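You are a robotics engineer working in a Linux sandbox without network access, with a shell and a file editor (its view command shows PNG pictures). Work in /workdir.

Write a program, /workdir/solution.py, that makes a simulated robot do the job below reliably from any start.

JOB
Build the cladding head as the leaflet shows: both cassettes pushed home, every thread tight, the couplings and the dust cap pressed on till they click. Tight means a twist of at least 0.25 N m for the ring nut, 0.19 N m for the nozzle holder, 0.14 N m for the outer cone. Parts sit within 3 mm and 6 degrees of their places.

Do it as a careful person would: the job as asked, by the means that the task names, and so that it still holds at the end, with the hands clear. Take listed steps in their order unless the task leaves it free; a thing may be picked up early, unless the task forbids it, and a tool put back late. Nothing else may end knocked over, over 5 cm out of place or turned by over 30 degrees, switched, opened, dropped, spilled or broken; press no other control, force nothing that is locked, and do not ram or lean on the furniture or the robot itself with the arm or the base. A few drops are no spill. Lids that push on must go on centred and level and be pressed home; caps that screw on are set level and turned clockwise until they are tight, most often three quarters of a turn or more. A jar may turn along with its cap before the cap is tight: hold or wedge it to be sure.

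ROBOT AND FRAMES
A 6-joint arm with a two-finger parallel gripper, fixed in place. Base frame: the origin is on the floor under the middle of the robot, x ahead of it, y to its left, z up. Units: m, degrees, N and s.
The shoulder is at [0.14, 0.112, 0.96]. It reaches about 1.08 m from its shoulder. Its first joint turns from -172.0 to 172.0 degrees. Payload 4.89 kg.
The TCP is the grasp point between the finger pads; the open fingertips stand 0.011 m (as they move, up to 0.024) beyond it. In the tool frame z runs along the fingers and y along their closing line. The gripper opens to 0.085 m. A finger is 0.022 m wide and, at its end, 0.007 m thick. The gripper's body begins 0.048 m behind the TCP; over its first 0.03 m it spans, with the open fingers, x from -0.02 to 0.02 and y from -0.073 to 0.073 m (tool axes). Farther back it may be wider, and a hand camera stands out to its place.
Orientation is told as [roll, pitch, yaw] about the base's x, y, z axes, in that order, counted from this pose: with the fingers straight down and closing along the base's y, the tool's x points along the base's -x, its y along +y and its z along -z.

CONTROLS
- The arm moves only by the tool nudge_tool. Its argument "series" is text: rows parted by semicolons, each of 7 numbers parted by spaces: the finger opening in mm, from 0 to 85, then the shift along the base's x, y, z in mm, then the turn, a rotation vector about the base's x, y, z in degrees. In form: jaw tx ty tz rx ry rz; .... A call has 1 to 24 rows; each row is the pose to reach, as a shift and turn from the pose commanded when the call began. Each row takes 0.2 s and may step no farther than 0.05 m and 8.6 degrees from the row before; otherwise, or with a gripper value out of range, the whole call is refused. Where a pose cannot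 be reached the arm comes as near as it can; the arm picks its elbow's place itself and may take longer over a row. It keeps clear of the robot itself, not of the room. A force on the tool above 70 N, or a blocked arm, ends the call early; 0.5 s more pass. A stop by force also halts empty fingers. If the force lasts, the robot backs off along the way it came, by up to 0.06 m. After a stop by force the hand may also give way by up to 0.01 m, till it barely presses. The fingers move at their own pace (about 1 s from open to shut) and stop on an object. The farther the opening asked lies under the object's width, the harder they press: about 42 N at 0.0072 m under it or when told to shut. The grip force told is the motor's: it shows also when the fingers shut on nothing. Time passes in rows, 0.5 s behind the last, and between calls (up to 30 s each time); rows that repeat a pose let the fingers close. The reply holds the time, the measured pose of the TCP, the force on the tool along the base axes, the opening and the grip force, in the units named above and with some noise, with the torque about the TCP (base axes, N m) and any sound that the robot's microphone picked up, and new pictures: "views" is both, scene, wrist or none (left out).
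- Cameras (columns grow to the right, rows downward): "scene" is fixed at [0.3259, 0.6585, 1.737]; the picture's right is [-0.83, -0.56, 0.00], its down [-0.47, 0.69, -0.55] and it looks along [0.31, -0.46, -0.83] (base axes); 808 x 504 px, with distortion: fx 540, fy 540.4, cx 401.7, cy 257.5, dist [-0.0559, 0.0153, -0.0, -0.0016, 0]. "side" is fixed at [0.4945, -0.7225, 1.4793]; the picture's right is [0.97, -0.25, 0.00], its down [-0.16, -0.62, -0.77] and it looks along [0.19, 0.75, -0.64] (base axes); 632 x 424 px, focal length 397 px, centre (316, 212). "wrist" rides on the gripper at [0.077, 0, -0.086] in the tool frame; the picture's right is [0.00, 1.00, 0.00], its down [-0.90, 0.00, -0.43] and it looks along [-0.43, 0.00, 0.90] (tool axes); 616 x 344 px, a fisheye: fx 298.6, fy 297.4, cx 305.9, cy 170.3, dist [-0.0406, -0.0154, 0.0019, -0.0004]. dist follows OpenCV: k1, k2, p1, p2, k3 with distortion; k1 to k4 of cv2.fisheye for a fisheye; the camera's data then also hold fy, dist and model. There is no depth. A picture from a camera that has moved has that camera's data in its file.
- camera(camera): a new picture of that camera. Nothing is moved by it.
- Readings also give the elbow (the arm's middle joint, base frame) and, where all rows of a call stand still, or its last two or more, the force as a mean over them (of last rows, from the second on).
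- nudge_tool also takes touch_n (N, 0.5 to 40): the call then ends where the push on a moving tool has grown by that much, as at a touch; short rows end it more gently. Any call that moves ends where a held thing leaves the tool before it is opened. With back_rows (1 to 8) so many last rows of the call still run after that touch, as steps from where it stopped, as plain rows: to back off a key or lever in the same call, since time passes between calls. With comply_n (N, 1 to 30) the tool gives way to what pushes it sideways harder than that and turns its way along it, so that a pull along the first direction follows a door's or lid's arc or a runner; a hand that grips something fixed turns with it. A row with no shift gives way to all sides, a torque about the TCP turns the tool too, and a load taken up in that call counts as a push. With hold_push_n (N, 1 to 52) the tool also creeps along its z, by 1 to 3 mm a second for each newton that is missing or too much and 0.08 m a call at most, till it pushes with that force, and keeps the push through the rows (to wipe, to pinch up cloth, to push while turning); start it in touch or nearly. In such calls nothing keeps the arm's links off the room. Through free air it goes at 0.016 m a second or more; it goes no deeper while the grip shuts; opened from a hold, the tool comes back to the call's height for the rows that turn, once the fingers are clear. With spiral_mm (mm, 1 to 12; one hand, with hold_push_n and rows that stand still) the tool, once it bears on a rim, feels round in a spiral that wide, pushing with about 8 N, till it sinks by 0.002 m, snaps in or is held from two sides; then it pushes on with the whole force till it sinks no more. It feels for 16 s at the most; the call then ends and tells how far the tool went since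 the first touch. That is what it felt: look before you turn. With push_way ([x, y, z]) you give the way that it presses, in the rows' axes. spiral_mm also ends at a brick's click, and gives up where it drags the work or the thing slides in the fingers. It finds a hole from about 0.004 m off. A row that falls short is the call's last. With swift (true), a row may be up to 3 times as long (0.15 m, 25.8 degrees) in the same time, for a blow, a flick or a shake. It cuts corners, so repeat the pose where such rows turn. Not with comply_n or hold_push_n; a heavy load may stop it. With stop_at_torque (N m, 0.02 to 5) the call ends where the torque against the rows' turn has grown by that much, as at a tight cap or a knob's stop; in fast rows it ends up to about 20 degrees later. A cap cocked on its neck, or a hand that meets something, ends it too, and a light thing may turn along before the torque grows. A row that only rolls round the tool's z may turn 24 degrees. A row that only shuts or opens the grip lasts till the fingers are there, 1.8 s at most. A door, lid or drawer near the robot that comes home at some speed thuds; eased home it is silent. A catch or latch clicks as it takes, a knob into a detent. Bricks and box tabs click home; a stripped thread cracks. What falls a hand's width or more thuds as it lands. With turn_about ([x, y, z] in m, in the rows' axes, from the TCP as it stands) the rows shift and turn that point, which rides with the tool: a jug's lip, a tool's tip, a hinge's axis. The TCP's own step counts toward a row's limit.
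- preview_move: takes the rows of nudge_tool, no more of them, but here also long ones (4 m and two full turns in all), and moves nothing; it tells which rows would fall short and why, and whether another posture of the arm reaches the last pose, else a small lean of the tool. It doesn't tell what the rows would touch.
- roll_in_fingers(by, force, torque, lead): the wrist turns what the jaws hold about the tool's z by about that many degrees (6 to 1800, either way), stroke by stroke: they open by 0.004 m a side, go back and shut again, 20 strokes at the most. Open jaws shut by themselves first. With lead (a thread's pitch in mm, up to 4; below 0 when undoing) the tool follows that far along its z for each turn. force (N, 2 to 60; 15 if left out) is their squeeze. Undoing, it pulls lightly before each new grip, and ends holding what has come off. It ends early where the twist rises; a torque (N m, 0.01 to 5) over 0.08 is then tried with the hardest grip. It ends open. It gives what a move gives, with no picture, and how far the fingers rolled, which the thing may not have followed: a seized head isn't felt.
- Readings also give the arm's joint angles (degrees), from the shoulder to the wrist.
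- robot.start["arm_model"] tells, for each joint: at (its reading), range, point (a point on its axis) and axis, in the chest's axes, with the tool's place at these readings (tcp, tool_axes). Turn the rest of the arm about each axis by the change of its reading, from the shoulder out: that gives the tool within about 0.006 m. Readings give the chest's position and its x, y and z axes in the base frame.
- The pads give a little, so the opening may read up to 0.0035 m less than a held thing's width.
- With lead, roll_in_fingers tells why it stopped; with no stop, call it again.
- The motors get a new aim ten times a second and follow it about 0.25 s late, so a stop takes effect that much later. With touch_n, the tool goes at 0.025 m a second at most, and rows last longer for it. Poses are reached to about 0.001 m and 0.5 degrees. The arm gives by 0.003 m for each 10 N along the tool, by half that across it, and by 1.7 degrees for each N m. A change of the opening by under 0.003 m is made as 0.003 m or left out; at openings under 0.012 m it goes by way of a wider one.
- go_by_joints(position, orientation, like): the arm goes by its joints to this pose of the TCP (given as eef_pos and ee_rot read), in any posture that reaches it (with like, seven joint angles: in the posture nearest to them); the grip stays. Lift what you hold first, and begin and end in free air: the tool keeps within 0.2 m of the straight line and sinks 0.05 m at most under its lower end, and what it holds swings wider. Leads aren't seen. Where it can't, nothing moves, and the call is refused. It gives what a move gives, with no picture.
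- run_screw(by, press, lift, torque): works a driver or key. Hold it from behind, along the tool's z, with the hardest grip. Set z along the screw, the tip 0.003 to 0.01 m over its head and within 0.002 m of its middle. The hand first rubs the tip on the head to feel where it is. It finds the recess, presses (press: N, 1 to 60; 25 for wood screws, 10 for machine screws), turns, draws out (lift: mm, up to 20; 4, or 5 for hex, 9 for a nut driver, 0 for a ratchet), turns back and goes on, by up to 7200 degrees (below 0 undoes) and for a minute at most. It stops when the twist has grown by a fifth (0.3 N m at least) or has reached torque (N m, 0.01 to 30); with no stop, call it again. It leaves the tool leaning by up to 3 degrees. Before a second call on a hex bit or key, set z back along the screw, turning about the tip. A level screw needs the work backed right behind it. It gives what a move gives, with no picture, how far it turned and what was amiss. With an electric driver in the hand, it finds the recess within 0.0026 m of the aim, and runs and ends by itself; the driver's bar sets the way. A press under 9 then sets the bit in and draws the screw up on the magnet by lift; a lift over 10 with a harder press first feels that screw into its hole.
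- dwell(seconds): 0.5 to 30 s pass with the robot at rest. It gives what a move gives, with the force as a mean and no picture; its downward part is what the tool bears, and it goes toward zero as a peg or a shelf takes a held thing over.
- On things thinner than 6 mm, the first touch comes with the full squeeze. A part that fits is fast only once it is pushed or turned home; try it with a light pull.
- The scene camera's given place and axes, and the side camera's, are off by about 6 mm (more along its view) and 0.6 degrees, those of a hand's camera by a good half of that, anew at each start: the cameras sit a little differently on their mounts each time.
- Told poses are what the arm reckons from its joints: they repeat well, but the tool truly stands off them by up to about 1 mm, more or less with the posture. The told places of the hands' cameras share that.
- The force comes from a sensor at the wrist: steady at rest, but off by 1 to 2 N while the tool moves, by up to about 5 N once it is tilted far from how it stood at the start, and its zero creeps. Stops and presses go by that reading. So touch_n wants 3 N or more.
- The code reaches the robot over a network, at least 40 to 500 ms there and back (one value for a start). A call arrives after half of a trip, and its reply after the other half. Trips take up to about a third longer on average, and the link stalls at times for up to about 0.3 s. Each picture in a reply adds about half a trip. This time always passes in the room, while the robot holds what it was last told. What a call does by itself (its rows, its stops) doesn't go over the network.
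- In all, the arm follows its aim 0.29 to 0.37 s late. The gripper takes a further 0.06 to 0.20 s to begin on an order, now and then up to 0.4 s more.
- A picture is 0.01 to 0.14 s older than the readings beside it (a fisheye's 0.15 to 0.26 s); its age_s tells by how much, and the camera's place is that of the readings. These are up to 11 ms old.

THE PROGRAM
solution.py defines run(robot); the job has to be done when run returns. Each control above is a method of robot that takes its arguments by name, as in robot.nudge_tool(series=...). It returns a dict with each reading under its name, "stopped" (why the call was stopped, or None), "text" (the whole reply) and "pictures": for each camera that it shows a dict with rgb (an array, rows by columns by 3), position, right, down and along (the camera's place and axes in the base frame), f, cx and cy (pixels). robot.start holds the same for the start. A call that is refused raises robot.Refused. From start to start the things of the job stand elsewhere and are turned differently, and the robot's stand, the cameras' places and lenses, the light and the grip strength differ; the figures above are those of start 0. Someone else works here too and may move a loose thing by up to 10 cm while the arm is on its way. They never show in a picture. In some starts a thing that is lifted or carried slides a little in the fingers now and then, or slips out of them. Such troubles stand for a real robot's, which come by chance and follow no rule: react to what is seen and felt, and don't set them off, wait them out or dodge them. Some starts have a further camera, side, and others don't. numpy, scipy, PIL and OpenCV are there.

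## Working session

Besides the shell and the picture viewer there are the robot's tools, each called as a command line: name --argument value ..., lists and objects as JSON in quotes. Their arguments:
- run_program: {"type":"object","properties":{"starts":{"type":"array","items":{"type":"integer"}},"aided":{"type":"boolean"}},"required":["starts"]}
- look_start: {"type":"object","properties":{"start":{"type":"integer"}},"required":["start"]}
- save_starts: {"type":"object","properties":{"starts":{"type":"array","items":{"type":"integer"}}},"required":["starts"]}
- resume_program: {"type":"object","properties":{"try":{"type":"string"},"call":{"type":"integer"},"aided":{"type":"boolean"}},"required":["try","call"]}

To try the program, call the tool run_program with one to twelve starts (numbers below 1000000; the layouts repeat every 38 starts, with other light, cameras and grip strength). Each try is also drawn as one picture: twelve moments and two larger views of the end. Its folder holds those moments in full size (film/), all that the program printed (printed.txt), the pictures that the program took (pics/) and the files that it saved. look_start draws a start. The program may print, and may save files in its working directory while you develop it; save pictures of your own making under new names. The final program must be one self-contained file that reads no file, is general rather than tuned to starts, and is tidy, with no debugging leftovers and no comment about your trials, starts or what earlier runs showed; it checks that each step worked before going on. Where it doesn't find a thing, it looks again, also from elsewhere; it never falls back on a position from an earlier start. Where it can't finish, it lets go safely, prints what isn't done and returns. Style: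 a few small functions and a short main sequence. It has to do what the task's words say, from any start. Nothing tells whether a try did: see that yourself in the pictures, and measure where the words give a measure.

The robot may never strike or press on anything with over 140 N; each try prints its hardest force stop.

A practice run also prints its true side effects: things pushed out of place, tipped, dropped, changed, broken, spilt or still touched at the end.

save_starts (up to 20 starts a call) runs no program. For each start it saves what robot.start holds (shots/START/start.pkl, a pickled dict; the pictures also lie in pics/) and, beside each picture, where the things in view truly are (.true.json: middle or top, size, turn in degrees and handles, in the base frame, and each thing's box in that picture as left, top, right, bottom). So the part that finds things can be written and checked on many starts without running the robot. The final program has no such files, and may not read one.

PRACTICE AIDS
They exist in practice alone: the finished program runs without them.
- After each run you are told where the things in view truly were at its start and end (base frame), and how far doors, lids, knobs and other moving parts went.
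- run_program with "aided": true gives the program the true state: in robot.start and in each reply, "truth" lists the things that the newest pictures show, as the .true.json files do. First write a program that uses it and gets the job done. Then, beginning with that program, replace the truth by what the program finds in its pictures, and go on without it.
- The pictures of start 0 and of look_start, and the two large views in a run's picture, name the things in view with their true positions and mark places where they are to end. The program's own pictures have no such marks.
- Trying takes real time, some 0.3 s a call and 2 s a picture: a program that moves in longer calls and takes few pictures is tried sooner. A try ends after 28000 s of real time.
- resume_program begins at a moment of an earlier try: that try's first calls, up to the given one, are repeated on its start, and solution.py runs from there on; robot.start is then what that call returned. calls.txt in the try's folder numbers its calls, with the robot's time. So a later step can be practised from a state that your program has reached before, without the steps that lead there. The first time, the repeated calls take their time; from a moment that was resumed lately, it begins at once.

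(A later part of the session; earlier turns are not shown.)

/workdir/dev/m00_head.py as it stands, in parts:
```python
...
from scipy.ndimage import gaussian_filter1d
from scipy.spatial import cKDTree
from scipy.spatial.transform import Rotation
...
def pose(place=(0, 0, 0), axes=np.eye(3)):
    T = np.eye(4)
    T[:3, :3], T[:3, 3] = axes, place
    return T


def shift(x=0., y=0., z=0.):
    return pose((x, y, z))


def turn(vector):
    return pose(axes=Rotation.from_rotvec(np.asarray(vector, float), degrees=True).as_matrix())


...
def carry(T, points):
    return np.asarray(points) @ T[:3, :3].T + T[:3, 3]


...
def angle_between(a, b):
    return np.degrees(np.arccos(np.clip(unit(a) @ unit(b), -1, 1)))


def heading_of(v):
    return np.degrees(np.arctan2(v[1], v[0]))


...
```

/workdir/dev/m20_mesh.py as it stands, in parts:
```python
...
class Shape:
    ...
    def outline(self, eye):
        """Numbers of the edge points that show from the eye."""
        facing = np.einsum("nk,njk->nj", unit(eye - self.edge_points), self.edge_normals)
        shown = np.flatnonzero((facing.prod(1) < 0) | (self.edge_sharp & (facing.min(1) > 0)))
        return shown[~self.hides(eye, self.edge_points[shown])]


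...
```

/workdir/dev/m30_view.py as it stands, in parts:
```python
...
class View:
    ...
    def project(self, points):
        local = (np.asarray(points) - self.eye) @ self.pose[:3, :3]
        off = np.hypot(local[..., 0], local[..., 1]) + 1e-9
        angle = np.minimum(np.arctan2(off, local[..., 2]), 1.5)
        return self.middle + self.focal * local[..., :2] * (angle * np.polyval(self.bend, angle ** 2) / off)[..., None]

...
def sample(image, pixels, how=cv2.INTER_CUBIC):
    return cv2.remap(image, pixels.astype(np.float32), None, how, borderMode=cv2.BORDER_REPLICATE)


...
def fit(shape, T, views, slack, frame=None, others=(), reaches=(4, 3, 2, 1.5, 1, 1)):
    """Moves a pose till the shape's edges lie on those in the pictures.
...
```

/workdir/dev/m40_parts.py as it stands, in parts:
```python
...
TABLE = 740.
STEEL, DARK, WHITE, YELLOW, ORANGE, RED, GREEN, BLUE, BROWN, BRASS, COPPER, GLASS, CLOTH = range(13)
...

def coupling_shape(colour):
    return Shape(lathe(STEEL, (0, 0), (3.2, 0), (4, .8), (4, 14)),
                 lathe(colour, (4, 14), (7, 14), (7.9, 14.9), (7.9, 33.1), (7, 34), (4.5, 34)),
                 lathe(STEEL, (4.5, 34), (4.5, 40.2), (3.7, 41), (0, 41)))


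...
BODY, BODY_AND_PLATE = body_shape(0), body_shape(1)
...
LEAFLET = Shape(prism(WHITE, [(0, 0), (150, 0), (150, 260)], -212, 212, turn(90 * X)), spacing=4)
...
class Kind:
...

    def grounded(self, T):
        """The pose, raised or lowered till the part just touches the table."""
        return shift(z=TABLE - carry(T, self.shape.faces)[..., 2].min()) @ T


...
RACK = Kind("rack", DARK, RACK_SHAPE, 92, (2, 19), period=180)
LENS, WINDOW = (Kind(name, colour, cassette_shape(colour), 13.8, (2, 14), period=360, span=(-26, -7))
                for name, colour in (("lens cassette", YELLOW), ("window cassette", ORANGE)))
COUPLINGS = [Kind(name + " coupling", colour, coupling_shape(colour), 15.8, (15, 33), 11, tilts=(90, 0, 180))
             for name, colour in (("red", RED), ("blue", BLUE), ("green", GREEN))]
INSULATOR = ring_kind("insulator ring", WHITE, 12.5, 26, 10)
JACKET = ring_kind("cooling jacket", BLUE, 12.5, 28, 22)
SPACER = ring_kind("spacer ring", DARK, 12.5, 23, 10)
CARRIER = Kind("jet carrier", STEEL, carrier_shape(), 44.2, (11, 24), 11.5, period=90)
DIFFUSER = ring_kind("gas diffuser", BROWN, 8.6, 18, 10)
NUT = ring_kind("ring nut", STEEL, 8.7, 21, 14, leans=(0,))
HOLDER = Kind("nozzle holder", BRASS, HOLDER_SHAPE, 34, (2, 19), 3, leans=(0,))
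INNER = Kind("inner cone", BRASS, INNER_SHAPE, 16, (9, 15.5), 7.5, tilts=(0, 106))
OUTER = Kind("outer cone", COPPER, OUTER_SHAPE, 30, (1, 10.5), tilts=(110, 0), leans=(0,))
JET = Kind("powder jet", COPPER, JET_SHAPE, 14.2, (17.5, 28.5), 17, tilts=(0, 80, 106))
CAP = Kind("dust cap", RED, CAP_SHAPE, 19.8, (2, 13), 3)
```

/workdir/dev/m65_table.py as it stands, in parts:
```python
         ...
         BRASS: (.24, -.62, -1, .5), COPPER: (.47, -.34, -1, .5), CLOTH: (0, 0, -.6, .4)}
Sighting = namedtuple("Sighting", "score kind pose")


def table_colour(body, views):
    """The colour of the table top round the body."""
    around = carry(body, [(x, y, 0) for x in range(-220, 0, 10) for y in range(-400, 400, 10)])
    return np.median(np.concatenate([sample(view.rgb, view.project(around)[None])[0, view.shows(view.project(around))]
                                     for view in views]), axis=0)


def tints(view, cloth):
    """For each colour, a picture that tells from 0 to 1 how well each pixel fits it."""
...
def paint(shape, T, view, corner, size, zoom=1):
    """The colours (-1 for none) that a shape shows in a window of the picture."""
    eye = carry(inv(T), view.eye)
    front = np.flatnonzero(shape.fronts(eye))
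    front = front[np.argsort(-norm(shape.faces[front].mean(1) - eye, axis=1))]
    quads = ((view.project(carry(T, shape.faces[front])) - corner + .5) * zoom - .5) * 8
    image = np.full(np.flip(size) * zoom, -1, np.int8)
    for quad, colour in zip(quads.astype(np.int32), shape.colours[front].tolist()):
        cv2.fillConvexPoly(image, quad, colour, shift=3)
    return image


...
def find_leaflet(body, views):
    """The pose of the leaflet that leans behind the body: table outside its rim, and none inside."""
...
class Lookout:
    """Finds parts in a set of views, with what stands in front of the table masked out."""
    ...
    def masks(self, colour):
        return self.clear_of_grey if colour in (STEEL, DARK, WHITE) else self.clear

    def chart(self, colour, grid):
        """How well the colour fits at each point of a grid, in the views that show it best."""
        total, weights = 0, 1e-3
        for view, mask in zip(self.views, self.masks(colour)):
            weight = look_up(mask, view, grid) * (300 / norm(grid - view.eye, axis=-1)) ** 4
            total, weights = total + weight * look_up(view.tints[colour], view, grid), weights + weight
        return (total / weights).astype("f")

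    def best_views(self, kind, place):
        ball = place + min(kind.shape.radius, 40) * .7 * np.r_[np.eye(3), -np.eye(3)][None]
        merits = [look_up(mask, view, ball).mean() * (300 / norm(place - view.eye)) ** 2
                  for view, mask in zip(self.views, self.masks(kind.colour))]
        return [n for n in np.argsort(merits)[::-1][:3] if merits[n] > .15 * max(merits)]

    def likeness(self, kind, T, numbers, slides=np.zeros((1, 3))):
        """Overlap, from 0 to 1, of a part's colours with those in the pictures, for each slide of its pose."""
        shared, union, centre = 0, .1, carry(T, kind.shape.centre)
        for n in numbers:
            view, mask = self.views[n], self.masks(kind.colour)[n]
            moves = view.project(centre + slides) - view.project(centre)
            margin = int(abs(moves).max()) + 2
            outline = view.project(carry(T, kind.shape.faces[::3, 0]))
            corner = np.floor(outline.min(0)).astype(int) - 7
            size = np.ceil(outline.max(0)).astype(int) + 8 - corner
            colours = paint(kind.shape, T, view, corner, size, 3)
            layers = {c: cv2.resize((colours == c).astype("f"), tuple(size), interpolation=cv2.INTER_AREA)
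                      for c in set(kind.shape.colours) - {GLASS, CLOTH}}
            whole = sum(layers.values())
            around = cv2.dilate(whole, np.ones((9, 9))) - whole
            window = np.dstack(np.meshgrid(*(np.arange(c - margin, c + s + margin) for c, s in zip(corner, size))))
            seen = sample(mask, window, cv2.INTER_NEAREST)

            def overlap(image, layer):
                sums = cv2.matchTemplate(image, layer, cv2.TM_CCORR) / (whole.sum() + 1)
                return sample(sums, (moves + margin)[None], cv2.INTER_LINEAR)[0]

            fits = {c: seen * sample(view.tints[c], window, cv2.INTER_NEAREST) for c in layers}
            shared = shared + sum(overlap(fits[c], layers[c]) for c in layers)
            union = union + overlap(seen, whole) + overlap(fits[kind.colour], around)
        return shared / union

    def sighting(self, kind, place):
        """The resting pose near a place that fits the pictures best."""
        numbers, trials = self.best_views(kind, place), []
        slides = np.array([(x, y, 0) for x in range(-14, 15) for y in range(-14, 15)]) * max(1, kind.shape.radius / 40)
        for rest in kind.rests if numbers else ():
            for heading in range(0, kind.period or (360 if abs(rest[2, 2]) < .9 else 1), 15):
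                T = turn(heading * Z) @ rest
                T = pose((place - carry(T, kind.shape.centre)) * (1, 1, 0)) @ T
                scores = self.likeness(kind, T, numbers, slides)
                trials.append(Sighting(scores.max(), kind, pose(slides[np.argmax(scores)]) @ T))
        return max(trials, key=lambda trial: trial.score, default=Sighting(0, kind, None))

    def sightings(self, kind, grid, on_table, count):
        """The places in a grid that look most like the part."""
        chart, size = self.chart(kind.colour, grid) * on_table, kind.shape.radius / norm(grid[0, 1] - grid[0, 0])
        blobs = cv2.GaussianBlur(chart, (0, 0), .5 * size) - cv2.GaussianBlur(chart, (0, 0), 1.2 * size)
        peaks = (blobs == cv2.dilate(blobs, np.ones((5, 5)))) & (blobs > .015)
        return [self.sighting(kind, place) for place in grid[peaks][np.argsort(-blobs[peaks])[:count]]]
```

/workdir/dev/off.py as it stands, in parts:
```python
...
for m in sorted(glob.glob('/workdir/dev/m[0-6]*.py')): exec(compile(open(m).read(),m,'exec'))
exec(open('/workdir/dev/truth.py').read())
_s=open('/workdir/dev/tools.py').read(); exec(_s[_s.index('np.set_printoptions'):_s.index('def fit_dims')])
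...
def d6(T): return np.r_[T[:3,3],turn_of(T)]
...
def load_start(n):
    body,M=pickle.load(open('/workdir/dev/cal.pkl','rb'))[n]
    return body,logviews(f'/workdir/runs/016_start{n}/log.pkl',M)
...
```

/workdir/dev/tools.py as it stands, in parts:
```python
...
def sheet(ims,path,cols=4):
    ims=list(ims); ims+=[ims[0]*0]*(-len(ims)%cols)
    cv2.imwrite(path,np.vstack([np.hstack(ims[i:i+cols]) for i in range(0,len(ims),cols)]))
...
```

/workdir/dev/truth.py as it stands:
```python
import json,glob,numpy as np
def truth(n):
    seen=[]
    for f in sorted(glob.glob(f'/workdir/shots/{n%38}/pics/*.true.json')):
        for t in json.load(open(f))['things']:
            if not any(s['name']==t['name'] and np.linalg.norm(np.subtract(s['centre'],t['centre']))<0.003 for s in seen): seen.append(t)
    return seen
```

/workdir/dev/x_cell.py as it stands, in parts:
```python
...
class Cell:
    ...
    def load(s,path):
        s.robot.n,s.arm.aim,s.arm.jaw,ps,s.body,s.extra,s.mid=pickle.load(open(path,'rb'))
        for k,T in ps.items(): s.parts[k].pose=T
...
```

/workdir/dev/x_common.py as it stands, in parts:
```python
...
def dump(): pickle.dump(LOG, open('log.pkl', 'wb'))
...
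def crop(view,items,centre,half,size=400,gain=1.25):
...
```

```bash
cd /workdir/dev; python3 - <<'E'
s=open('m65_table.py').read()
s=s.replace('''            around = cv2.dilate(whole, np.ones((9, 9))) - whole
''','''            around = cv2.dilate(whole, np.ones((9, 9))) - whole
            around *= max(1, 2 * whole.sum() / (around.sum() + 1))
''')
s=s.replace('''        slides = np.array([(x, y, 0) for x in range(-14, 15) for y in range(-14, 15)]) * max(1, kind.shape.radius / 40)
''','''        across = np.linspace(-13.5, 13.5, 19) * max(1, kind.shape.radius / 40)
        slides = np.array(list(itertools.product(across, across, (0, 5, 10, 14, 20))))
''')
s=s.replace("scores = self.likeness(kind, T, numbers, slides)","scores = self.likeness(kind, T, numbers, slides) - .03 * (slides[:, 2] > 0) - .001 * slides[:, 2]")
s+='''
    def refined(self, kind, T):
        """The pose fitted to the part's edges; flat on the table unless the pictures show otherwise."""
        views = [self.views[n] for n in self.best_views(kind, carry(T, kind.shape.centre))]
        lying = abs(T[2, 2]) < .9
        frame = pose(carry(T, kind.shape.centre), turn(heading_of(T[:3, 2]) * Z)[:3, :3])
        free = fit(kind.shape, T, views, np.array([2, 2, 3, .01, 8 * lying, 8]), frame, reaches=(3, 2, 2, 1.5, 1, 1))
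        if len(views) > 1 and (kind.lift(free) > 3 or angle_between(free[:3, 2], Z) - angle_between(T[:3, 2], Z) > 7):
            return free
        return fit(kind.shape, kind.grounded(T), views, np.array([2, 2, 0, 0, 0, 8]), frame, reaches=(3, 2, 2, 1.5, 1, 1))

    def find(self, kinds, grid):
        """A pose, or None, for each of these kinds of part; no two of them at one place."""
        regions, sizes = cv2.connectedComponentsWithStats((self.chart(CLOTH, grid) > .5).astype(np.uint8))[1:3]
        top = cv2.convexHull(cv2.findNonZero((regions == np.argmax(np.r_[0, sizes[1:, 4]])).astype(np.uint8)))
        on_table = cv2.dilate(cv2.fillConvexPoly(np.zeros(regions.shape, "f"), top, 1), np.ones((15, 15)))
        seen = [s for kind in dict.fromkeys(kinds) for s in self.sightings(kind, grid, on_table, 9 if kind.colour == COPPER else 4)]
        places = []
        for sighting in sorted((s for s in seen if s.score > LIKELY), key=lambda s: -s.score):
            rivals = next((place for place in places if overlapping(place[0], sighting)), None)
            places.append([sighting]) if rivals is None else rivals.append(sighting)
        table = [[next((s for s in place if s.kind is kind), NOTHING) for place in places] + [NOTHING] * len(kinds) for kind in kinds]
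        chosen = linear_sum_assignment([[s.score for s in row] for row in table], maximize=True)[1]
        self.scores = [row[n].score for row, n in zip(table, chosen)]
        return [self.refined(row[n].kind, row[n].pose) if row[n].score else None for row, n in zip(table, chosen)]


def overlapping(a, b):
    """Whether two sightings can't both be right."""
    (middle_a, skin_a), (middle_b, skin_b) = (
        (carry(s.pose, s.kind.shape.centre)[:2], carry(s.pose, s.kind.shape.skin)[:, :2]) for s in (a, b))
    close = min(norm(middle_a - middle_b) - 9, norm(skin_a - middle_b, axis=1).min(), norm(skin_b - middle_a, axis=1).min()) < 3
    return close and (a.kind.colour == b.kind.colour or max(a.kind.shape.radius, b.kind.shape.radius) > 21)
'''
s=s.replace('Sighting = namedtuple("Sighting", "score kind pose")\n','Sighting = namedtuple("Sighting", "score kind pose")\nNOTHING = Sighting(0, None, None)\nLIKELY = 0.36\n')
s=s.replace("default=Sighting(0, kind, None))","default=NOTHING)")
open('m65_table.py','w').write(s)
s=open('m40_parts.py').read()
s=s.replace('''    def grounded(self, T):
        """The pose, raised or lowered till the part just touches the table."""
        return shift(z=TABLE - carry(T, self.shape.faces)[..., 2].min()) @ T
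''','''    def lift(self, T):
        """How far above the table its lowest point is."""
        return carry(T, self.shape.faces)[..., 2].min() - TABLE

    def grounded(self, T):
        return shift(z=-self.lift(T)) @ T
''')
open('m40_parts.py','w').write(s)
s=open('m00_head.py').read()
s=s.replace("from scipy.spatial import","from scipy.optimize import linear_sum_assignment\nfrom scipy.spatial import")
open('m00_head.py','w').write(s)
E
cat > /tmp/t7.py <<'E'
exec(open('/workdir/dev/off.py').read())
cv2.setNumThreads(1)
KINDS=[LENS,WINDOW,*COUPLINGS,INSULATOR,JACKET,SPACER,CARRIER,DIFFUSER,NUT,HOLDER,INNER,OUTER,JET,JET,JET,JET,CAP]
for n in map(int,sys.argv[1:]):
    body,V=load_start(n); t0=time.time()
    cloth=table_colour(body,V)
    for v in V: v.tints=tints(v,cloth)
    leaf=find_leaflet(body,V)
    grid=carry(body,np.dstack([*np.meshgrid(np.arange(-340,340,2.5),np.arange(-660,660,2.5)),np.full((528,272),10.)]))
    L=Lookout(V,[(BODY,body),(LEAFLET,leaf)],[(BODY_AND_PLATE,body)]); rp,=L.find([RACK],grid)
    L=Lookout(V,[(BODY,body),(LEAFLET,leaf)],[(BODY_AND_PLATE,body),(RACK.shape,rp)]); P=L.find(KINDS,grid)
    out=[]; ims=[]
    for k,T,s in zip(KINDS,P,L.scores):
        if T is None: out.append(k.name[:5]+' NONE'); continue
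        c=carry(T,k.shape.centre); tr=[1000*np.array(t['centre']) for t in truth(n) if t['name']==k.name]; e=min([norm((c-q)[:2]) for q in tr],default=0)
        out.append('%s %.2f'%(k.name[:5],s)+(' E%.0f'%e if e>2.5 else '')+(' L%.0f'%k.lift(T) if k.lift(T)>.5 else '')+(' T%.0f'%angle_between(T[:3,2],Z) if T[2,2]<.99 else ''))
        if k.shape.radius<26 and k.colour not in (WHITE,DARK,STEEL,BROWN): ims.append(crop(V[L.best_views(k,c)[0]],[(k.shape,T)],c,36,110,1.3))
    print(n,'leaf',d6(inv(body)@leaf)[[0,1,5]],'rack',d6(inv(body)@rp)[[0,1]],'%.0fs'%(time.time()-t0),' | '.join(out))
    pickle.dump((body,leaf,rp,P),open(f'/tmp/found{n}.pkl','wb')); cv2.imwrite(f'/tmp/row{n}.png',np.hstack(ims+[ims[0]*0]*(11-len(ims))))
E
export OMP_NUM_THREADS=1; python3 /tmp/t7.py 1 4 6 14 & python3 /tmp/t7.py 15 22 23 30; wait; python3 -c "
import cv2,numpy as np
cv2.imwrite('/workdir/v/a.png',np.vstack([cv2.imread(f'/tmp/row{n}.png') for n in (1,4,6,14,15,22,23,30)]))"
```

```text
1 leaf [202.89 -45.64   3.  ] rack [   0.25 -330.47] 12s lens  0.54 | windo 0.62 | red c 0.67 T90 | blue  0.53 T90 | green 0.62 T90 | insul 0.76 | cooli 0.82 | space 0.68 | jet c 0.53 | gas d 0.77 | ring  0.71 | nozzl 0.77 | inner 0.73 | outer 0.80 T110 | powde 0.73 | powde 0.72 | powde 0.72 | powde 0.70 | dust  0.78
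4 leaf [188.99  11.52   6.75] rack [   0.15 -330.46] 11s lens  0.58 | windo 0.65 | red c 0.66 T90 | blue  0.66 T90 | green 0.63 T90 | insul 0.41 E455 | cooli 0.84 | space 0.67 | jet c 0.52 | gas d 0.75 | ring  0.70 | nozzl 0.76 | inner NONE | outer 0.63 T110 | powde 0.74 | powde 0.67 | powde 0.65 | powde 0.64 | dust  0.44
6 leaf [188.17 -34.18  -2.5 ] rack [  -0.01 -330.39] 11s lens  0.63 | windo 0.60 | red c 0.72 T90 | blue  0.64 T90 | green 0.66 T90 | insul 0.77 | cooli 0.83 | space 0.71 | jet c 0.62 | gas d 0.76 | ring  0.69 | nozzl 0.76 | inner 0.67 | outer 0.62 T110 | powde 0.70 | powde 0.69 | powde 0.67 | powde 0.57 | dust  0.77
14 leaf [213.04 -53.    -0.25] rack [  37.81 -320.8 ] 12s lens  0.70 | windo 0.57 | red c 0.66 T90 | blue  0.64 T90 | green 0.57 T90 | insul 0.82 | cooli 0.84 | space 0.58 | jet c 0.61 | gas d 0.74 | ring  0.63 | nozzl 0.71 | inner 0.66 | outer 0.74 T110 | powde 0.74 | powde 0.72 | powde 0.69 | powde NONE | dust  0.68
15 leaf [194.79  51.94   3.  ] rack [   0.12 -330.45] 13s lens  0.65 | windo 0.59 | red c 0.70 T90 | blue  0.55 T90 | green 0.68 T90 | insul 0.43 E831 | cooli 0.76 | space 0.73 | jet c 0.64 | gas d 0.79 | ring  0.71 | nozzl 0.76 | inner 0.73 T106 | outer 0.77 T110 | powde 0.72 | powde 0.72 | powde 0.71 | powde 0.68 | dust  0.82
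22 leaf [202.87 -19.68   2.25] rack [  -4.83 -336.18] 11s lens  0.62 | windo 0.55 | red c 0.70 T90 | blue  0.68 T90 | green 0.59 T90 | insul 0.39 E325 | cooli 0.83 | space 0.69 | jet c 0.56 | gas d 0.75 | ring  0.76 | nozzl 0.77 | inner 0.64 | outer 0.79 T110 | powde 0.71 | powde 0.70 | powde 0.68 T80 | powde 0.66 | dust  0.73
23 leaf [ 197.25 -107.     -0.5 ] rack [   0.   -330.58] 12s lens  0.60 | windo 0.57 | red c 0.67 T90 | blue  0.61 T90 | green 0.72 T90 | insul 0.78 | cooli 0.87 | space 0.73 | jet c 0.67 | gas d 0.74 | ring  0.73 | nozzl 0.74 | inner 0.75 | outer 0.61 T110 | powde 0.71 | powde 0.71 | powde 0.70 | powde 0.67 | dust  0.83
30 leaf [56.91  3.   -0.75] rack [  -0.03 -330.1 ] 11s lens  0.62 | windo 0.57 | red c 0.67 T90 | blue  0.43 T90 | green 0.69 T90 | insul 0.42 E540 | cooli 0.74 | space 0.71 | jet c 0.55 | gas d 0.74 | ring  0.65 | nozzl 0.78 | inner 0.68 | outer 0.75 T110 | powde 0.72 | powde 0.71 | powde 0.71 E4 T80 | powde 0.67 | dust  0.81
```

View /workdir/v/a.png

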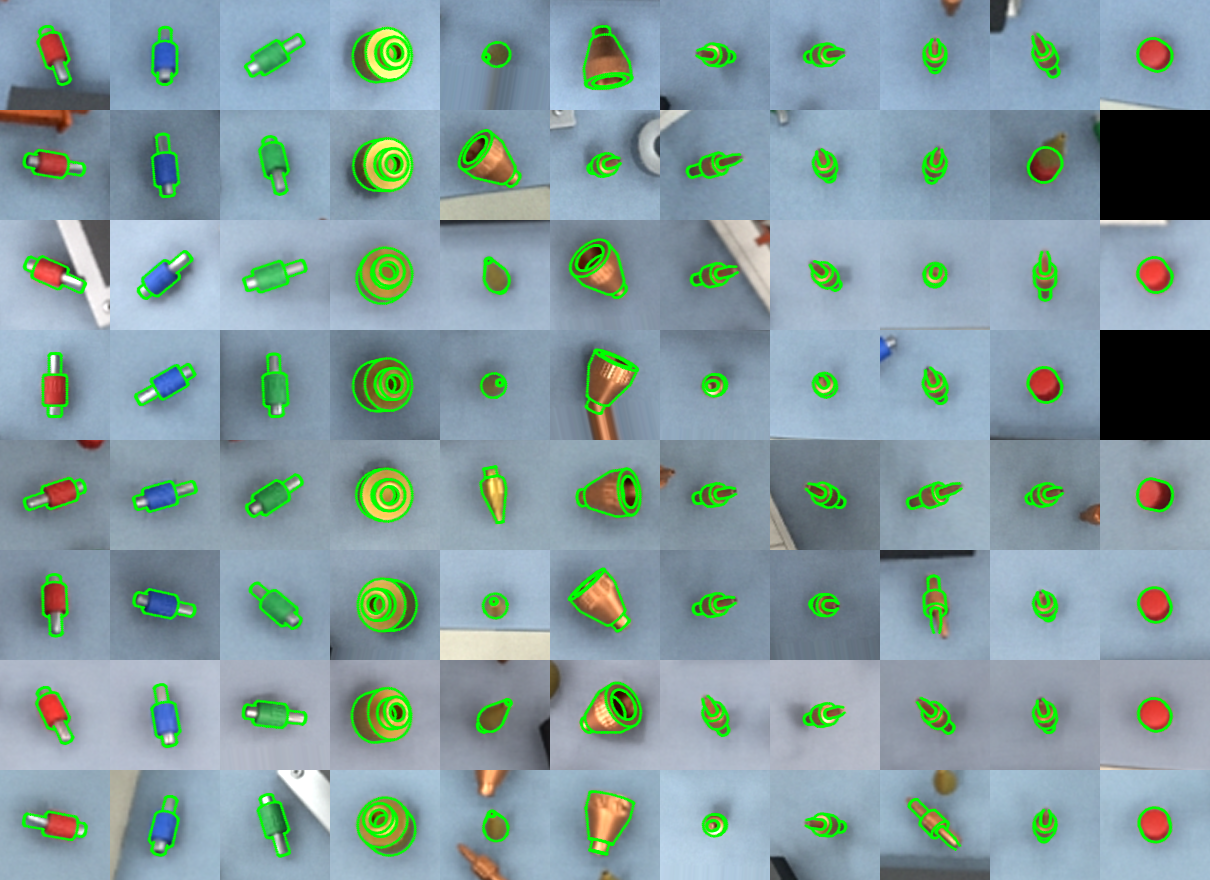

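```bash
cd /workdir/dev; python3 - <<'E'
exec(open('truth.py').read())
for n in range(38):
    for t in truth(n):
        z=round(t['centre'][2]*1000)
        odd=(t['name'].endswith('coupling') and abs(t['tilt']-90)>2) or (not t['name'].endswith('coupling') and (t['tilt']>2 or (t['name']=='powder jet' and z!=764) or (t['name']=='inner cone' and z!=758)))
        if odd: print(n,t['name'],t['tilt'],z,end='; ')
s=open('m65_table.py').read()
s=s.replace("around = cv2.dilate(whole, np.ones((9, 9))) - whole","around = cv2.dilate(whole, np.ones((11, 11))) - cv2.dilate(whole, np.ones((3, 3)))")
s=s.replace("corner = np.floor(outline.min(0)).astype(int) - 7","corner = np.floor(outline.min(0)).astype(int) - 8").replace("+ 8 - corner","+ 9 - corner")
s=s.replace("chart, size = self.chart(kind.colour, grid) * on_table, kind","chart, size = self.chart(kind.colour, grid), kind")
s=s.replace("& (blobs > .015)","& (blobs * on_table > .008)")
s=s.replace("9 if kind.colour == COPPER else 4","4 if kind.colour in (YELLOW, ORANGE, RED, GREEN) else 9")
open('m65_table.py','w').write(s)
E
cat > /tmp/t8.py <<'E'
exec(open('/workdir/dev/off.py').read())
ims=[]
for n,k,name,z in ((4,INNER,'inner cone',772),(14,JET,'powder jet',769),(22,JET,'powder jet',747),(30,JET,'powder jet',747),(30,COUPLINGS[1],'blue coupling',748)):
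    body,V=load_start(n); body,leaf,rp,P=pickle.load(open(f'/tmp/found{n}.pkl','rb')); cloth=table_colour(body,V)
    for v in V: v.tints=tints(v,cloth)
    L=Lookout(V,[(BODY,body),(LEAFLET,leaf)],[(BODY_AND_PLATE,body),(RACK.shape,rp)])
    c=[1000*np.array(t['centre']) for t in truth(n) if t['name']==name and abs(t['centre'][2]*1000-z)<1.5][0]
    s=L.sighting(k,c); T=L.refined(k,s.pose); print(n,s.score,carry(s.pose,k.shape.centre)-c,carry(T,k.shape.centre)-c,L.best_views(k,c))
    row=[]
    for i in L.best_views(k,c):
        v=V[i]; row.append(crop(v,[(k.shape,T)],c,40,160,1.3)); rgb=v.rgb; v.rgb=np.dstack([v.tints[k.colour],v.tints[STEEL],L.clear[i]*.4])*255; row.append(crop(v,[],c,40,160)); v.rgb=rgb
    ims+=row+[row[0]*0]*(6-len(row))
sheet(ims,'/workdir/v/a.png',6)
E
python3 /tmp/t8.py
```

```text
4 inner cone 0 772; 6 red coupling 102 750; 14 powder jet 0 769; 15 inner cone 106 747; 22 powder jet 90 747; 24 powder jet 90 747; 28 inner cone 106 747; 30 powder jet 90 747; 36 powder jet 90 747; 36 green coupling 102 750; 4 0.6970000562667846 [0.   1.5  0.25] [ 0.34  1.07 -0.91] [np.int64(2), np.int64(8), np.int64(1)]
14 0.5188929057121277 [0.   0.   4.75] [-0.32  0.1   0.68] [np.int64(5), np.int64(8), np.int64(7)]
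22 0.7605928182601929 [0.   0.   1.23] [-0.03 -0.43  1.23] [np.int64(1), np.int64(2), np.int64(8)]
30 0.7875535488128662 [-3.   -1.5   1.23] [-3.62 -1.48  1.23] [np.int64(6), np.int64(9), np.int64(1)]
30 0.4537700414657593 [ 0.    0.   -0.08] [-0.48  0.1  -0.08] [np.int64(6), np.int64(10), np.int64(2)]
```

View /workdir/v/a.png

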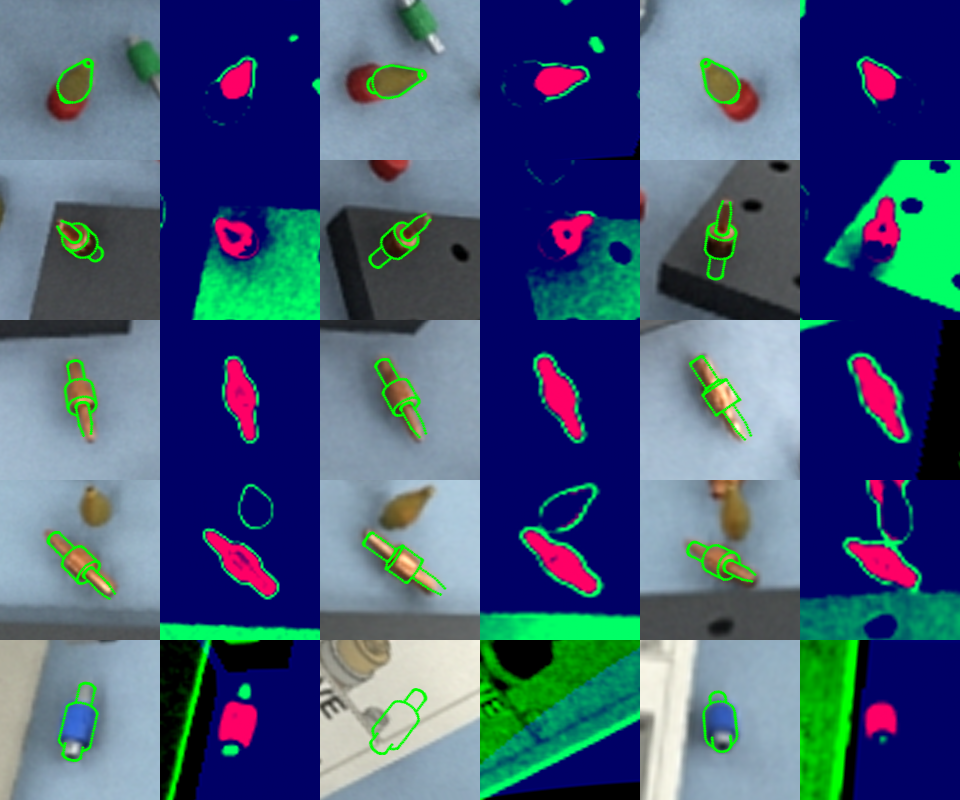

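```bash
cd /workdir/dev; python3 - <<'E'
s=open('m40_parts.py').read()
s=s.replace("17, tilts=(0, 80, 106))","17, tilts=(0, 90))")
open('m40_parts.py','w').write(s)
s=open('m65_table.py').read()
a=s.index("    quads = ((view.project"); b=s.index("    return image\n")
s=s[:a]+'''    corners, shares = shape.faces[front, :, None], np.arange(0, 1, .125 if shape.radius > 75 else 1)[:, None]
    rims = (corners + shares * (np.roll(corners, -1, 1) - corners)).reshape(len(front), 4 * len(shares), 3)
    rims = ((view.project(carry(T, rims)) - corner + .5) * zoom - .5) * 8
    image = np.full(np.flip(size) * zoom, -1, np.int8)
    for rim, colour in zip(rims.astype(np.int32), shape.colours[front].tolist()):
        cv2.fillPoly(image, [rim], colour, shift=3)
'''+s[b:]
a=s.index("    def chart("); b=s.index("    def best_views")
s=s[:a]+'''    def chart(self, colour, grid, pixels):
        """How well the colour fits at each point of a grid, in the views that show it best."""
        total, weights = 0, 1e-3
        for view, mask, spots in zip(self.views, self.masks(colour), pixels):
            weight = sample(mask, spots, cv2.INTER_NEAREST) * (300 ** 2 / ((grid - view.eye.astype("f")) ** 2).sum(-1)) ** 2
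            total, weights = total + weight * sample(view.tints[colour], spots, cv2.INTER_LINEAR), weights + weight
        return (total / weights).astype("f")

'''+s[b:]
a=s.index("    def sightings("); b=s.index("    def refined")
s=s[:a]+'''    def sightings(self, kinds, grid):
        """What each kind of part looks like at the places on the table where its colour stands out."""
        levels = [(level, [view.project(level).astype("f") for view in self.views])
                  for level in ((grid + height * Z).astype("f") for height in (9, 27))]
        regions, sizes = cv2.connectedComponentsWithStats((self.chart(CLOTH, *levels[0]) > .5).astype(np.uint8))[1:3]
        top = cv2.convexHull(cv2.findNonZero((regions == np.argmax(np.r_[0, sizes[1:, 4]])).astype(np.uint8)))
        on_table = cv2.dilate(cv2.fillConvexPoly(np.zeros(regions.shape, "f"), top, 1), np.ones((15, 15)))
        for kind in dict.fromkeys(kinds):
            size = kind.shape.radius / norm(grid[0, 1] - grid[0, 0])
            blobs = np.max([cv2.GaussianBlur(chart, (0, 0), .45 * size) - cv2.GaussianBlur(chart, (0, 0), 1.1 * size)
                            for chart in (self.chart(kind.colour, *level) for level in levels)], axis=0)
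            peaks = (blobs == cv2.dilate(blobs, np.ones((5, 5)))) & (blobs * on_table > .008)
            for place in grid[peaks][np.argsort(-blobs[peaks])[:4 if kind.period == 360 else 12]]:
                yield self.sighting(kind, place + 14 * Z)

'''+s[b:]
a=s.index("        regions, sizes = cv2.connectedComponentsWithStats((self.chart(CLOTH, grid)"); b=s.index("        places = []")
s=s[:a]+s[b:]
s=s.replace("(s for s in seen if s.score > LIKELY)","(s for s in self.sightings(kinds, grid) if s.score > LIKELY)")
open('m65_table.py','w').write(s)
E
sed -i 's/np.full((528,272),10.)/np.zeros((528,272))/' /tmp/t7.py
export OMP_NUM_THREADS=1; python3 /tmp/t7.py 1 4 6 14 & python3 /tmp/t7.py 15 22 23 30; wait
```

```text
15 leaf [194.79  51.94   3.  ] rack [   0.11 -330.46] 15s lens  0.74 | windo 0.68 | red c 0.73 T90 | blue  0.57 T90 | green 0.70 T90 | insul 0.78 | cooli 0.78 | space 0.78 | jet c 0.69 | gas d 0.82 | ring  0.75 | nozzl 0.81 | inner 0.77 T106 | outer 0.83 T110 | powde 0.75 | powde 0.73 | powde 0.71 | powde 0.69 | dust  0.83
22 leaf [204.87 -19.62   2.25] rack [  -4.83 -336.19] 15s lens  0.69 | windo 0.63 | red c 0.72 T90 | blue  0.70 T90 | green 0.58 T90 | insul 0.86 | cooli 0.86 | space 0.73 | jet c 0.58 | gas d 0.79 | ring  0.79 | nozzl 0.79 | inner 0.65 | outer 0.83 T110 | powde 0.79 T90 | powde 0.73 | powde 0.72 | powde 0.69 | dust  0.74
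23 leaf [ 197.25 -107.     -0.5 ] rack [  -0.02 -330.6 ] 14s lens  0.69 | windo 0.65 | red c 0.68 T90 | blue  0.64 T90 | green 0.75 T90 | insul 0.88 | cooli 0.90 | space 0.79 | jet c 0.74 | gas d 0.75 | ring  0.83 | nozzl 0.76 | inner 0.75 | outer 0.66 T110 | powde 0.74 | powde 0.73 | powde 0.72 | powde 0.69 | dust  0.86
30 leaf [57.  3. -1.] rack [  -0.05 -330.09] 15s lens  0.69 | windo 0.64 | red c 0.69 T90 | blue  0.56 T90 | green 0.71 T90 | insul 0.88 | cooli 0.76 | space 0.77 | jet c 0.62 | gas d 0.75 | ring  0.72 | nozzl 0.79 | inner 0.69 | outer 0.82 T110 | powde 0.78 T90 | powde 0.74 | powde 0.74 | powde 0.69 | dust  0.83
1 leaf [202.89 -45.64   3.  ] rack [   0.25 -330.45] 15s lens  0.61 | windo 0.70 | red c 0.68 T90 | blue  0.51 T90 | green 0.63 T90 | insul 0.83 | cooli 0.85 | space 0.73 | jet c 0.60 | gas d 0.79 | ring  0.73 | nozzl 0.80 | inner 0.74 | outer 0.87 T110 | powde 0.74 | powde 0.74 | powde 0.74 | powde 0.70 | dust  0.81
4 leaf [188.99  11.52   6.75] rack [   0.15 -330.46] 14s lens  0.66 | windo 0.72 | red c 0.69 T90 | blue  0.69 T90 | green 0.64 T90 | insul 0.85 | cooli 0.90 | space 0.72 | jet c 0.58 | gas d 0.77 | ring  0.73 | nozzl 0.78 | inner 0.70 L13 | outer 0.70 T110 | powde 0.77 | powde 0.69 | powde 0.68 | powde 0.66 | dust  0.46
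6 leaf [188.17 -34.18  -2.5 ] rack [  -0.01 -330.41] 15s lens  0.75 | windo 0.67 | red c 0.75 T90 | blue  0.66 T90 | green 0.67 T90 | insul 0.83 | cooli 0.89 | space 0.75 | jet c 0.66 | gas d 0.79 | ring  0.71 | nozzl 0.78 | inner 0.68 | outer 0.66 T110 | powde 0.72 | powde 0.70 | powde 0.69 | powde 0.59 | dust  0.78
14 leaf [213.04 -53.    -0.25] rack [  37.81 -320.8 ] 14s lens  0.75 | windo 0.65 | red c 0.69 T90 | blue  0.68 T90 | green 0.59 T90 | insul 0.88 | cooli 0.90 | space 0.65 | jet c 0.64 | gas d 0.76 | ring  0.64 | nozzl 0.74 | inner 0.67 | outer 0.79 T110 | powde 0.76 | powde 0.76 | powde 0.71 | powde 0.52 L16 | dust  0.70
```

```bash
cd /workdir/dev; cat x2.py x5.py; grep -v "^ *in hand\|^ *seen\|^ *err" ../runs/009_start0/printed.txt | cut -c1-230 | tail -32; grep -n "roll\|own" ../runs/015_start0/printed.txt | cut -c1-260 | head -14
```

```text
def run(robot):
    c=Cell(robot); a=c.arm
    try:
        for name,z,off in (('lens',18.55,(0,0)),('window',42.55,(1.0,1.2))):
            held,goal=c.pick(name,shift(-38,0,z),-X,(0,35,70))
            p=c.parts[name]
            c.go(shift(x=-66)@goal@inv(held),part=p,held=held,rest=3,views='wrist')
            held=c.in_hand(name,held,'pre'); B=c.body_seen([(p.kind.shape,a.pose@held)])
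            goal=B@inv(c.body)@goal; c.tell('pre',held,goal); c.extra=(held,goal); c.save(name+'_pre')
            G=shift(0,*off)@goal
            a.line(shift(x=-45)@G@inv(held),step=2,touch_n=5,rest=2); c.tell('in1',held,goal)
            if a.reply['stopped']:
                a.follow([a.aim]*4,hold_push_n=10,spiral_mm=4,push_way=[1,0,0],views='wrist'); c.tell('spiral',held,goal); c.in_hand(name,held,'spiral')
            a.line(shift(x=(goal[0,3]+3)-(a.aim@held)[0,3])@a.aim,step=4,touch_n=12,rest=2); c.tell('in2',held,goal)
            a.follow([a.aim]*8,hold_push_n=30,push_way=[1,0,0],views='wrist'); c.tell('home',held,goal); c.in_hand(name,held,'home')
            a.follow([a.aim]*3,hold_push_n=2,push_way=[1,0,0]); c.tell('eased',held,goal)
            a.set_jaw(24,rest=2); a.line(shift(x=-40,z=15)@a.aim,step=15,rest=3,views='wrist'); v=c.view('done')
            T=fit(p.kind.shape,goal,[v],np.array([2,.5,.5,1,1,1]),others=[(BODY,c.body),(finger_shape(a.gap),a.pose)]); print('   final',d6(inv(goal)@T)); snap(v,[(p.kind.shape,T),(BODY,c.body)],goal[:3,3],50,'done')
            p.pose=goal; c.save(name)
    finally:
        dump(); sheets()
def run(robot):
    c=Cell(robot); a=c.arm; c.load('/workdir/runs/011_start0/state_nut_down.pkl'); held,goal=c.extra; name='nut'
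    try:
        print(a.joints)
        for i in range(2):
            a.follow([a.aim@turn(8*k*Z) for k in range(1,10)],hold_push_n=4); c.tell('turn',held,goal)
        a.set_jaw(50,rest=2); a.line(a.aim@turn(-144*Z),rest=2); z=(a.pose@held)[2,3]
        for i in range(8):
            r=a.note(c.robot.roll_in_fingers(by=360,force=15,torque=0.35,lead=2),True); c.tell('roll',held,goal); print({k:v for k,v in r.items() if k not in c.robot.start}, a.joints)
            a.set_jaw(a.gap,rest=3,views='wrist'); T=final(c,name,shift(z=(a.pose@held)[2,3]-goal[2,3])@goal); print('  nut z',T[2,3]-740)
            if r['stopped']: break
        c.save('nut_rolled')
    finally:
        dump(); sheets()
staging
lens s=1.09 w=14 open=28 pick 0u put 0u
   gap 14.0 of 13.8 F [-0.6  0.  -0.2] grip 34.8 off [ 0.27 -0.23 -0.38 -0.2  -0.2   0.29]
      [9 nudge_tool] stopped in row 5: touch
   down 0.20314693971340603 -0.27945540638768307
   staged [-0.06  0.02  0.04] match 0.98
lens s=0.76 w=14 open=28 pick 10d put 10d
   gap 14.0 of 13.8 F [-0.5  0.3  0.1] grip 28.7 off [-0.05 -0.45 -0.2  -0.16 -0.2   0.24]
   body [-0.06 -0.   -0.05 -0.   -0.    0.  ] match 0.35
   pre: off [-65.98  -0.53   0.12  -0.09   0.03  -0.19] F [-0.5  0.5 -0.5] M [-0.08 -0.01 -0.01] gap 14.0 t 53.9
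== saved lens_pre call 19 t 53.9
   in1: off [-44.93  -0.37   0.04   0.21  -0.27  -0.13] F [-0.4  0.2 -0.8] M [ 0.05 -0.02  0.03] gap 14.0 t 57.9
      [21 nudge_tool] stopped in row 14: touch
   in2: off [-0.72 -0.1   0.11  0.11  0.33  0.15] F [-0.8 -0.1 -0.3] M [-0.01  0.    0.  ] gap 14.0 t 61.6
   home: off [ 2.16  0.03 -0.97 -0.08  1.83  0.21] F [-27.3  -2.5   4.4] M [-0.08  0.37  0.01] gap 14.0 t 64.3
   eased: off [ 2.14 -0.02 -0.86  0.01  1.03  0.23] F [-3.4 -0.1 -1. ] M [0.02 0.23 0.03] gap 14.0 t 66.2
   final [-0.47  0.1  -0.03 -0.35  0.19 -0.11]
== saved lens call 25 t 70.3
window s=0.70 w=14 open=28 pick 5d put 5d
   gap 14.0 of 13.8 F [-0.2 -0.7  0.4] grip 28.1 off [ 0.95 -0.08 -0.38 -0.2  -1.    0.04]
   body [-0.06  0.   -0.03  0.   -0.   -0.  ] match 0.29
   pre: off [-64.54   0.05   0.23  -0.09  -0.66  -0.12] F [-0.5  0.3 -0.9] M [-0.04 -0.01 -0.04] gap 14.0 t 97.5
== saved window_pre call 34 t 97.5
      [35 nudge_tool] stopped in row 7: touch
   in1: off [-55.73   0.55   0.25  -0.09  -0.46  -0.12] F [-0.3  0.  -2.8] M [-0.05  0.13 -0.08] gap 14.0 t 100.2
      [36 nudge_tool] the tool went since the first touch: [0.0, -0.0007, 0.0] | stopped in row 4: it sank and bears again, or is held from two sides; the commanded pose is now the measured one
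   spiral: off [ 0.12 -0.49  0.64 -0.58 -0.16  0.13] F [-1.5  0.8 -0.6] M [-0.01  0.   -0.04] gap 14.0 t 114.4
   in2: off [ 0.18 -0.53  0.53 -0.58  0.14  0.03] F [-8.6  1.8 -0.2] M [-0.05  0.06 -0.11] gap 14.0 t 116.3
   home: off [ 3.2  -0.69 -0.52 -0.58  1.34  0.14] F [-26.7   0.5   2.8] M [-0.05  0.49 -0.09] gap 14.0 t 119.0
   eased: off [ 2.99 -0.59 -0.92 -0.58  0.54  0.13] F [-4.5  1.  -2.7] M [ 0.    0.27 -0.07] gap 14.0 t 120.9
   final [-0.17 -0.29 -0.09 -0.01 -0.16  0.45]
== saved window call 41 t 125.3
10:   down: off [ 0.03  0.   10.26  0.04 -0.21 -0.1 ] F [ 0.  -0.8 -1.8] M [ 0.13  0.04 -0.03] gap 34.1 t 795.4
11:      [219 roll_in_fingers] fingers rolled: 720.0 | strokes: 6
12:   roll: off [1.48 0.21 8.15 0.24 0.09 0.11] F [-0.5 -0.8 -0.9] M [ 0.11 -0.01 -0.03] gap 51.2 t 849.3
15:      [221 roll_in_fingers] fingers rolled: 457.0 | strokes: 5 | stopped: the twist at the wrist rose to the torque asked for
16:   roll: off [  0.16  -0.85   5.62   3.42   0.42 -84.66] F [-0.4 -1.1 -0.7] M [ 0.16 -0.03 -0.01] gap 51.2 t 892.0
19:== saved holder_rolled call 222 t 893.6
21:own 0.2507142857142858 0.8 [0.09, 0.08, -0.37]
23:own 0.3278571428571429 2.1 [0.15, 0.15, -0.34]
25:own 0.4242857142857144 3.4 [0.13, 0.09, -0.3]
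26:own 0.7714285714285716 21.3 [0.14, 0.18, 0.46]
37:   down: off [-0.02  0.14 -1.55  0.15 -0.09  0.02] F [-0.1 -0.3 -0.5] M [ 0.07  0.07 -0.01] gap 16.0 t 957.3
47:   down 0.9508618285165085 -0.10231514425140631
56:   down 1.0847359217443682 0.8297587809431661
67:   down: off [-0.1   0.04  4.41 -0.18  0.21  0.16] F [-0.5 -0.2 -0.5] M [ 0.14 -0.01 -0.01] gap 30.0 t 1057.6
```

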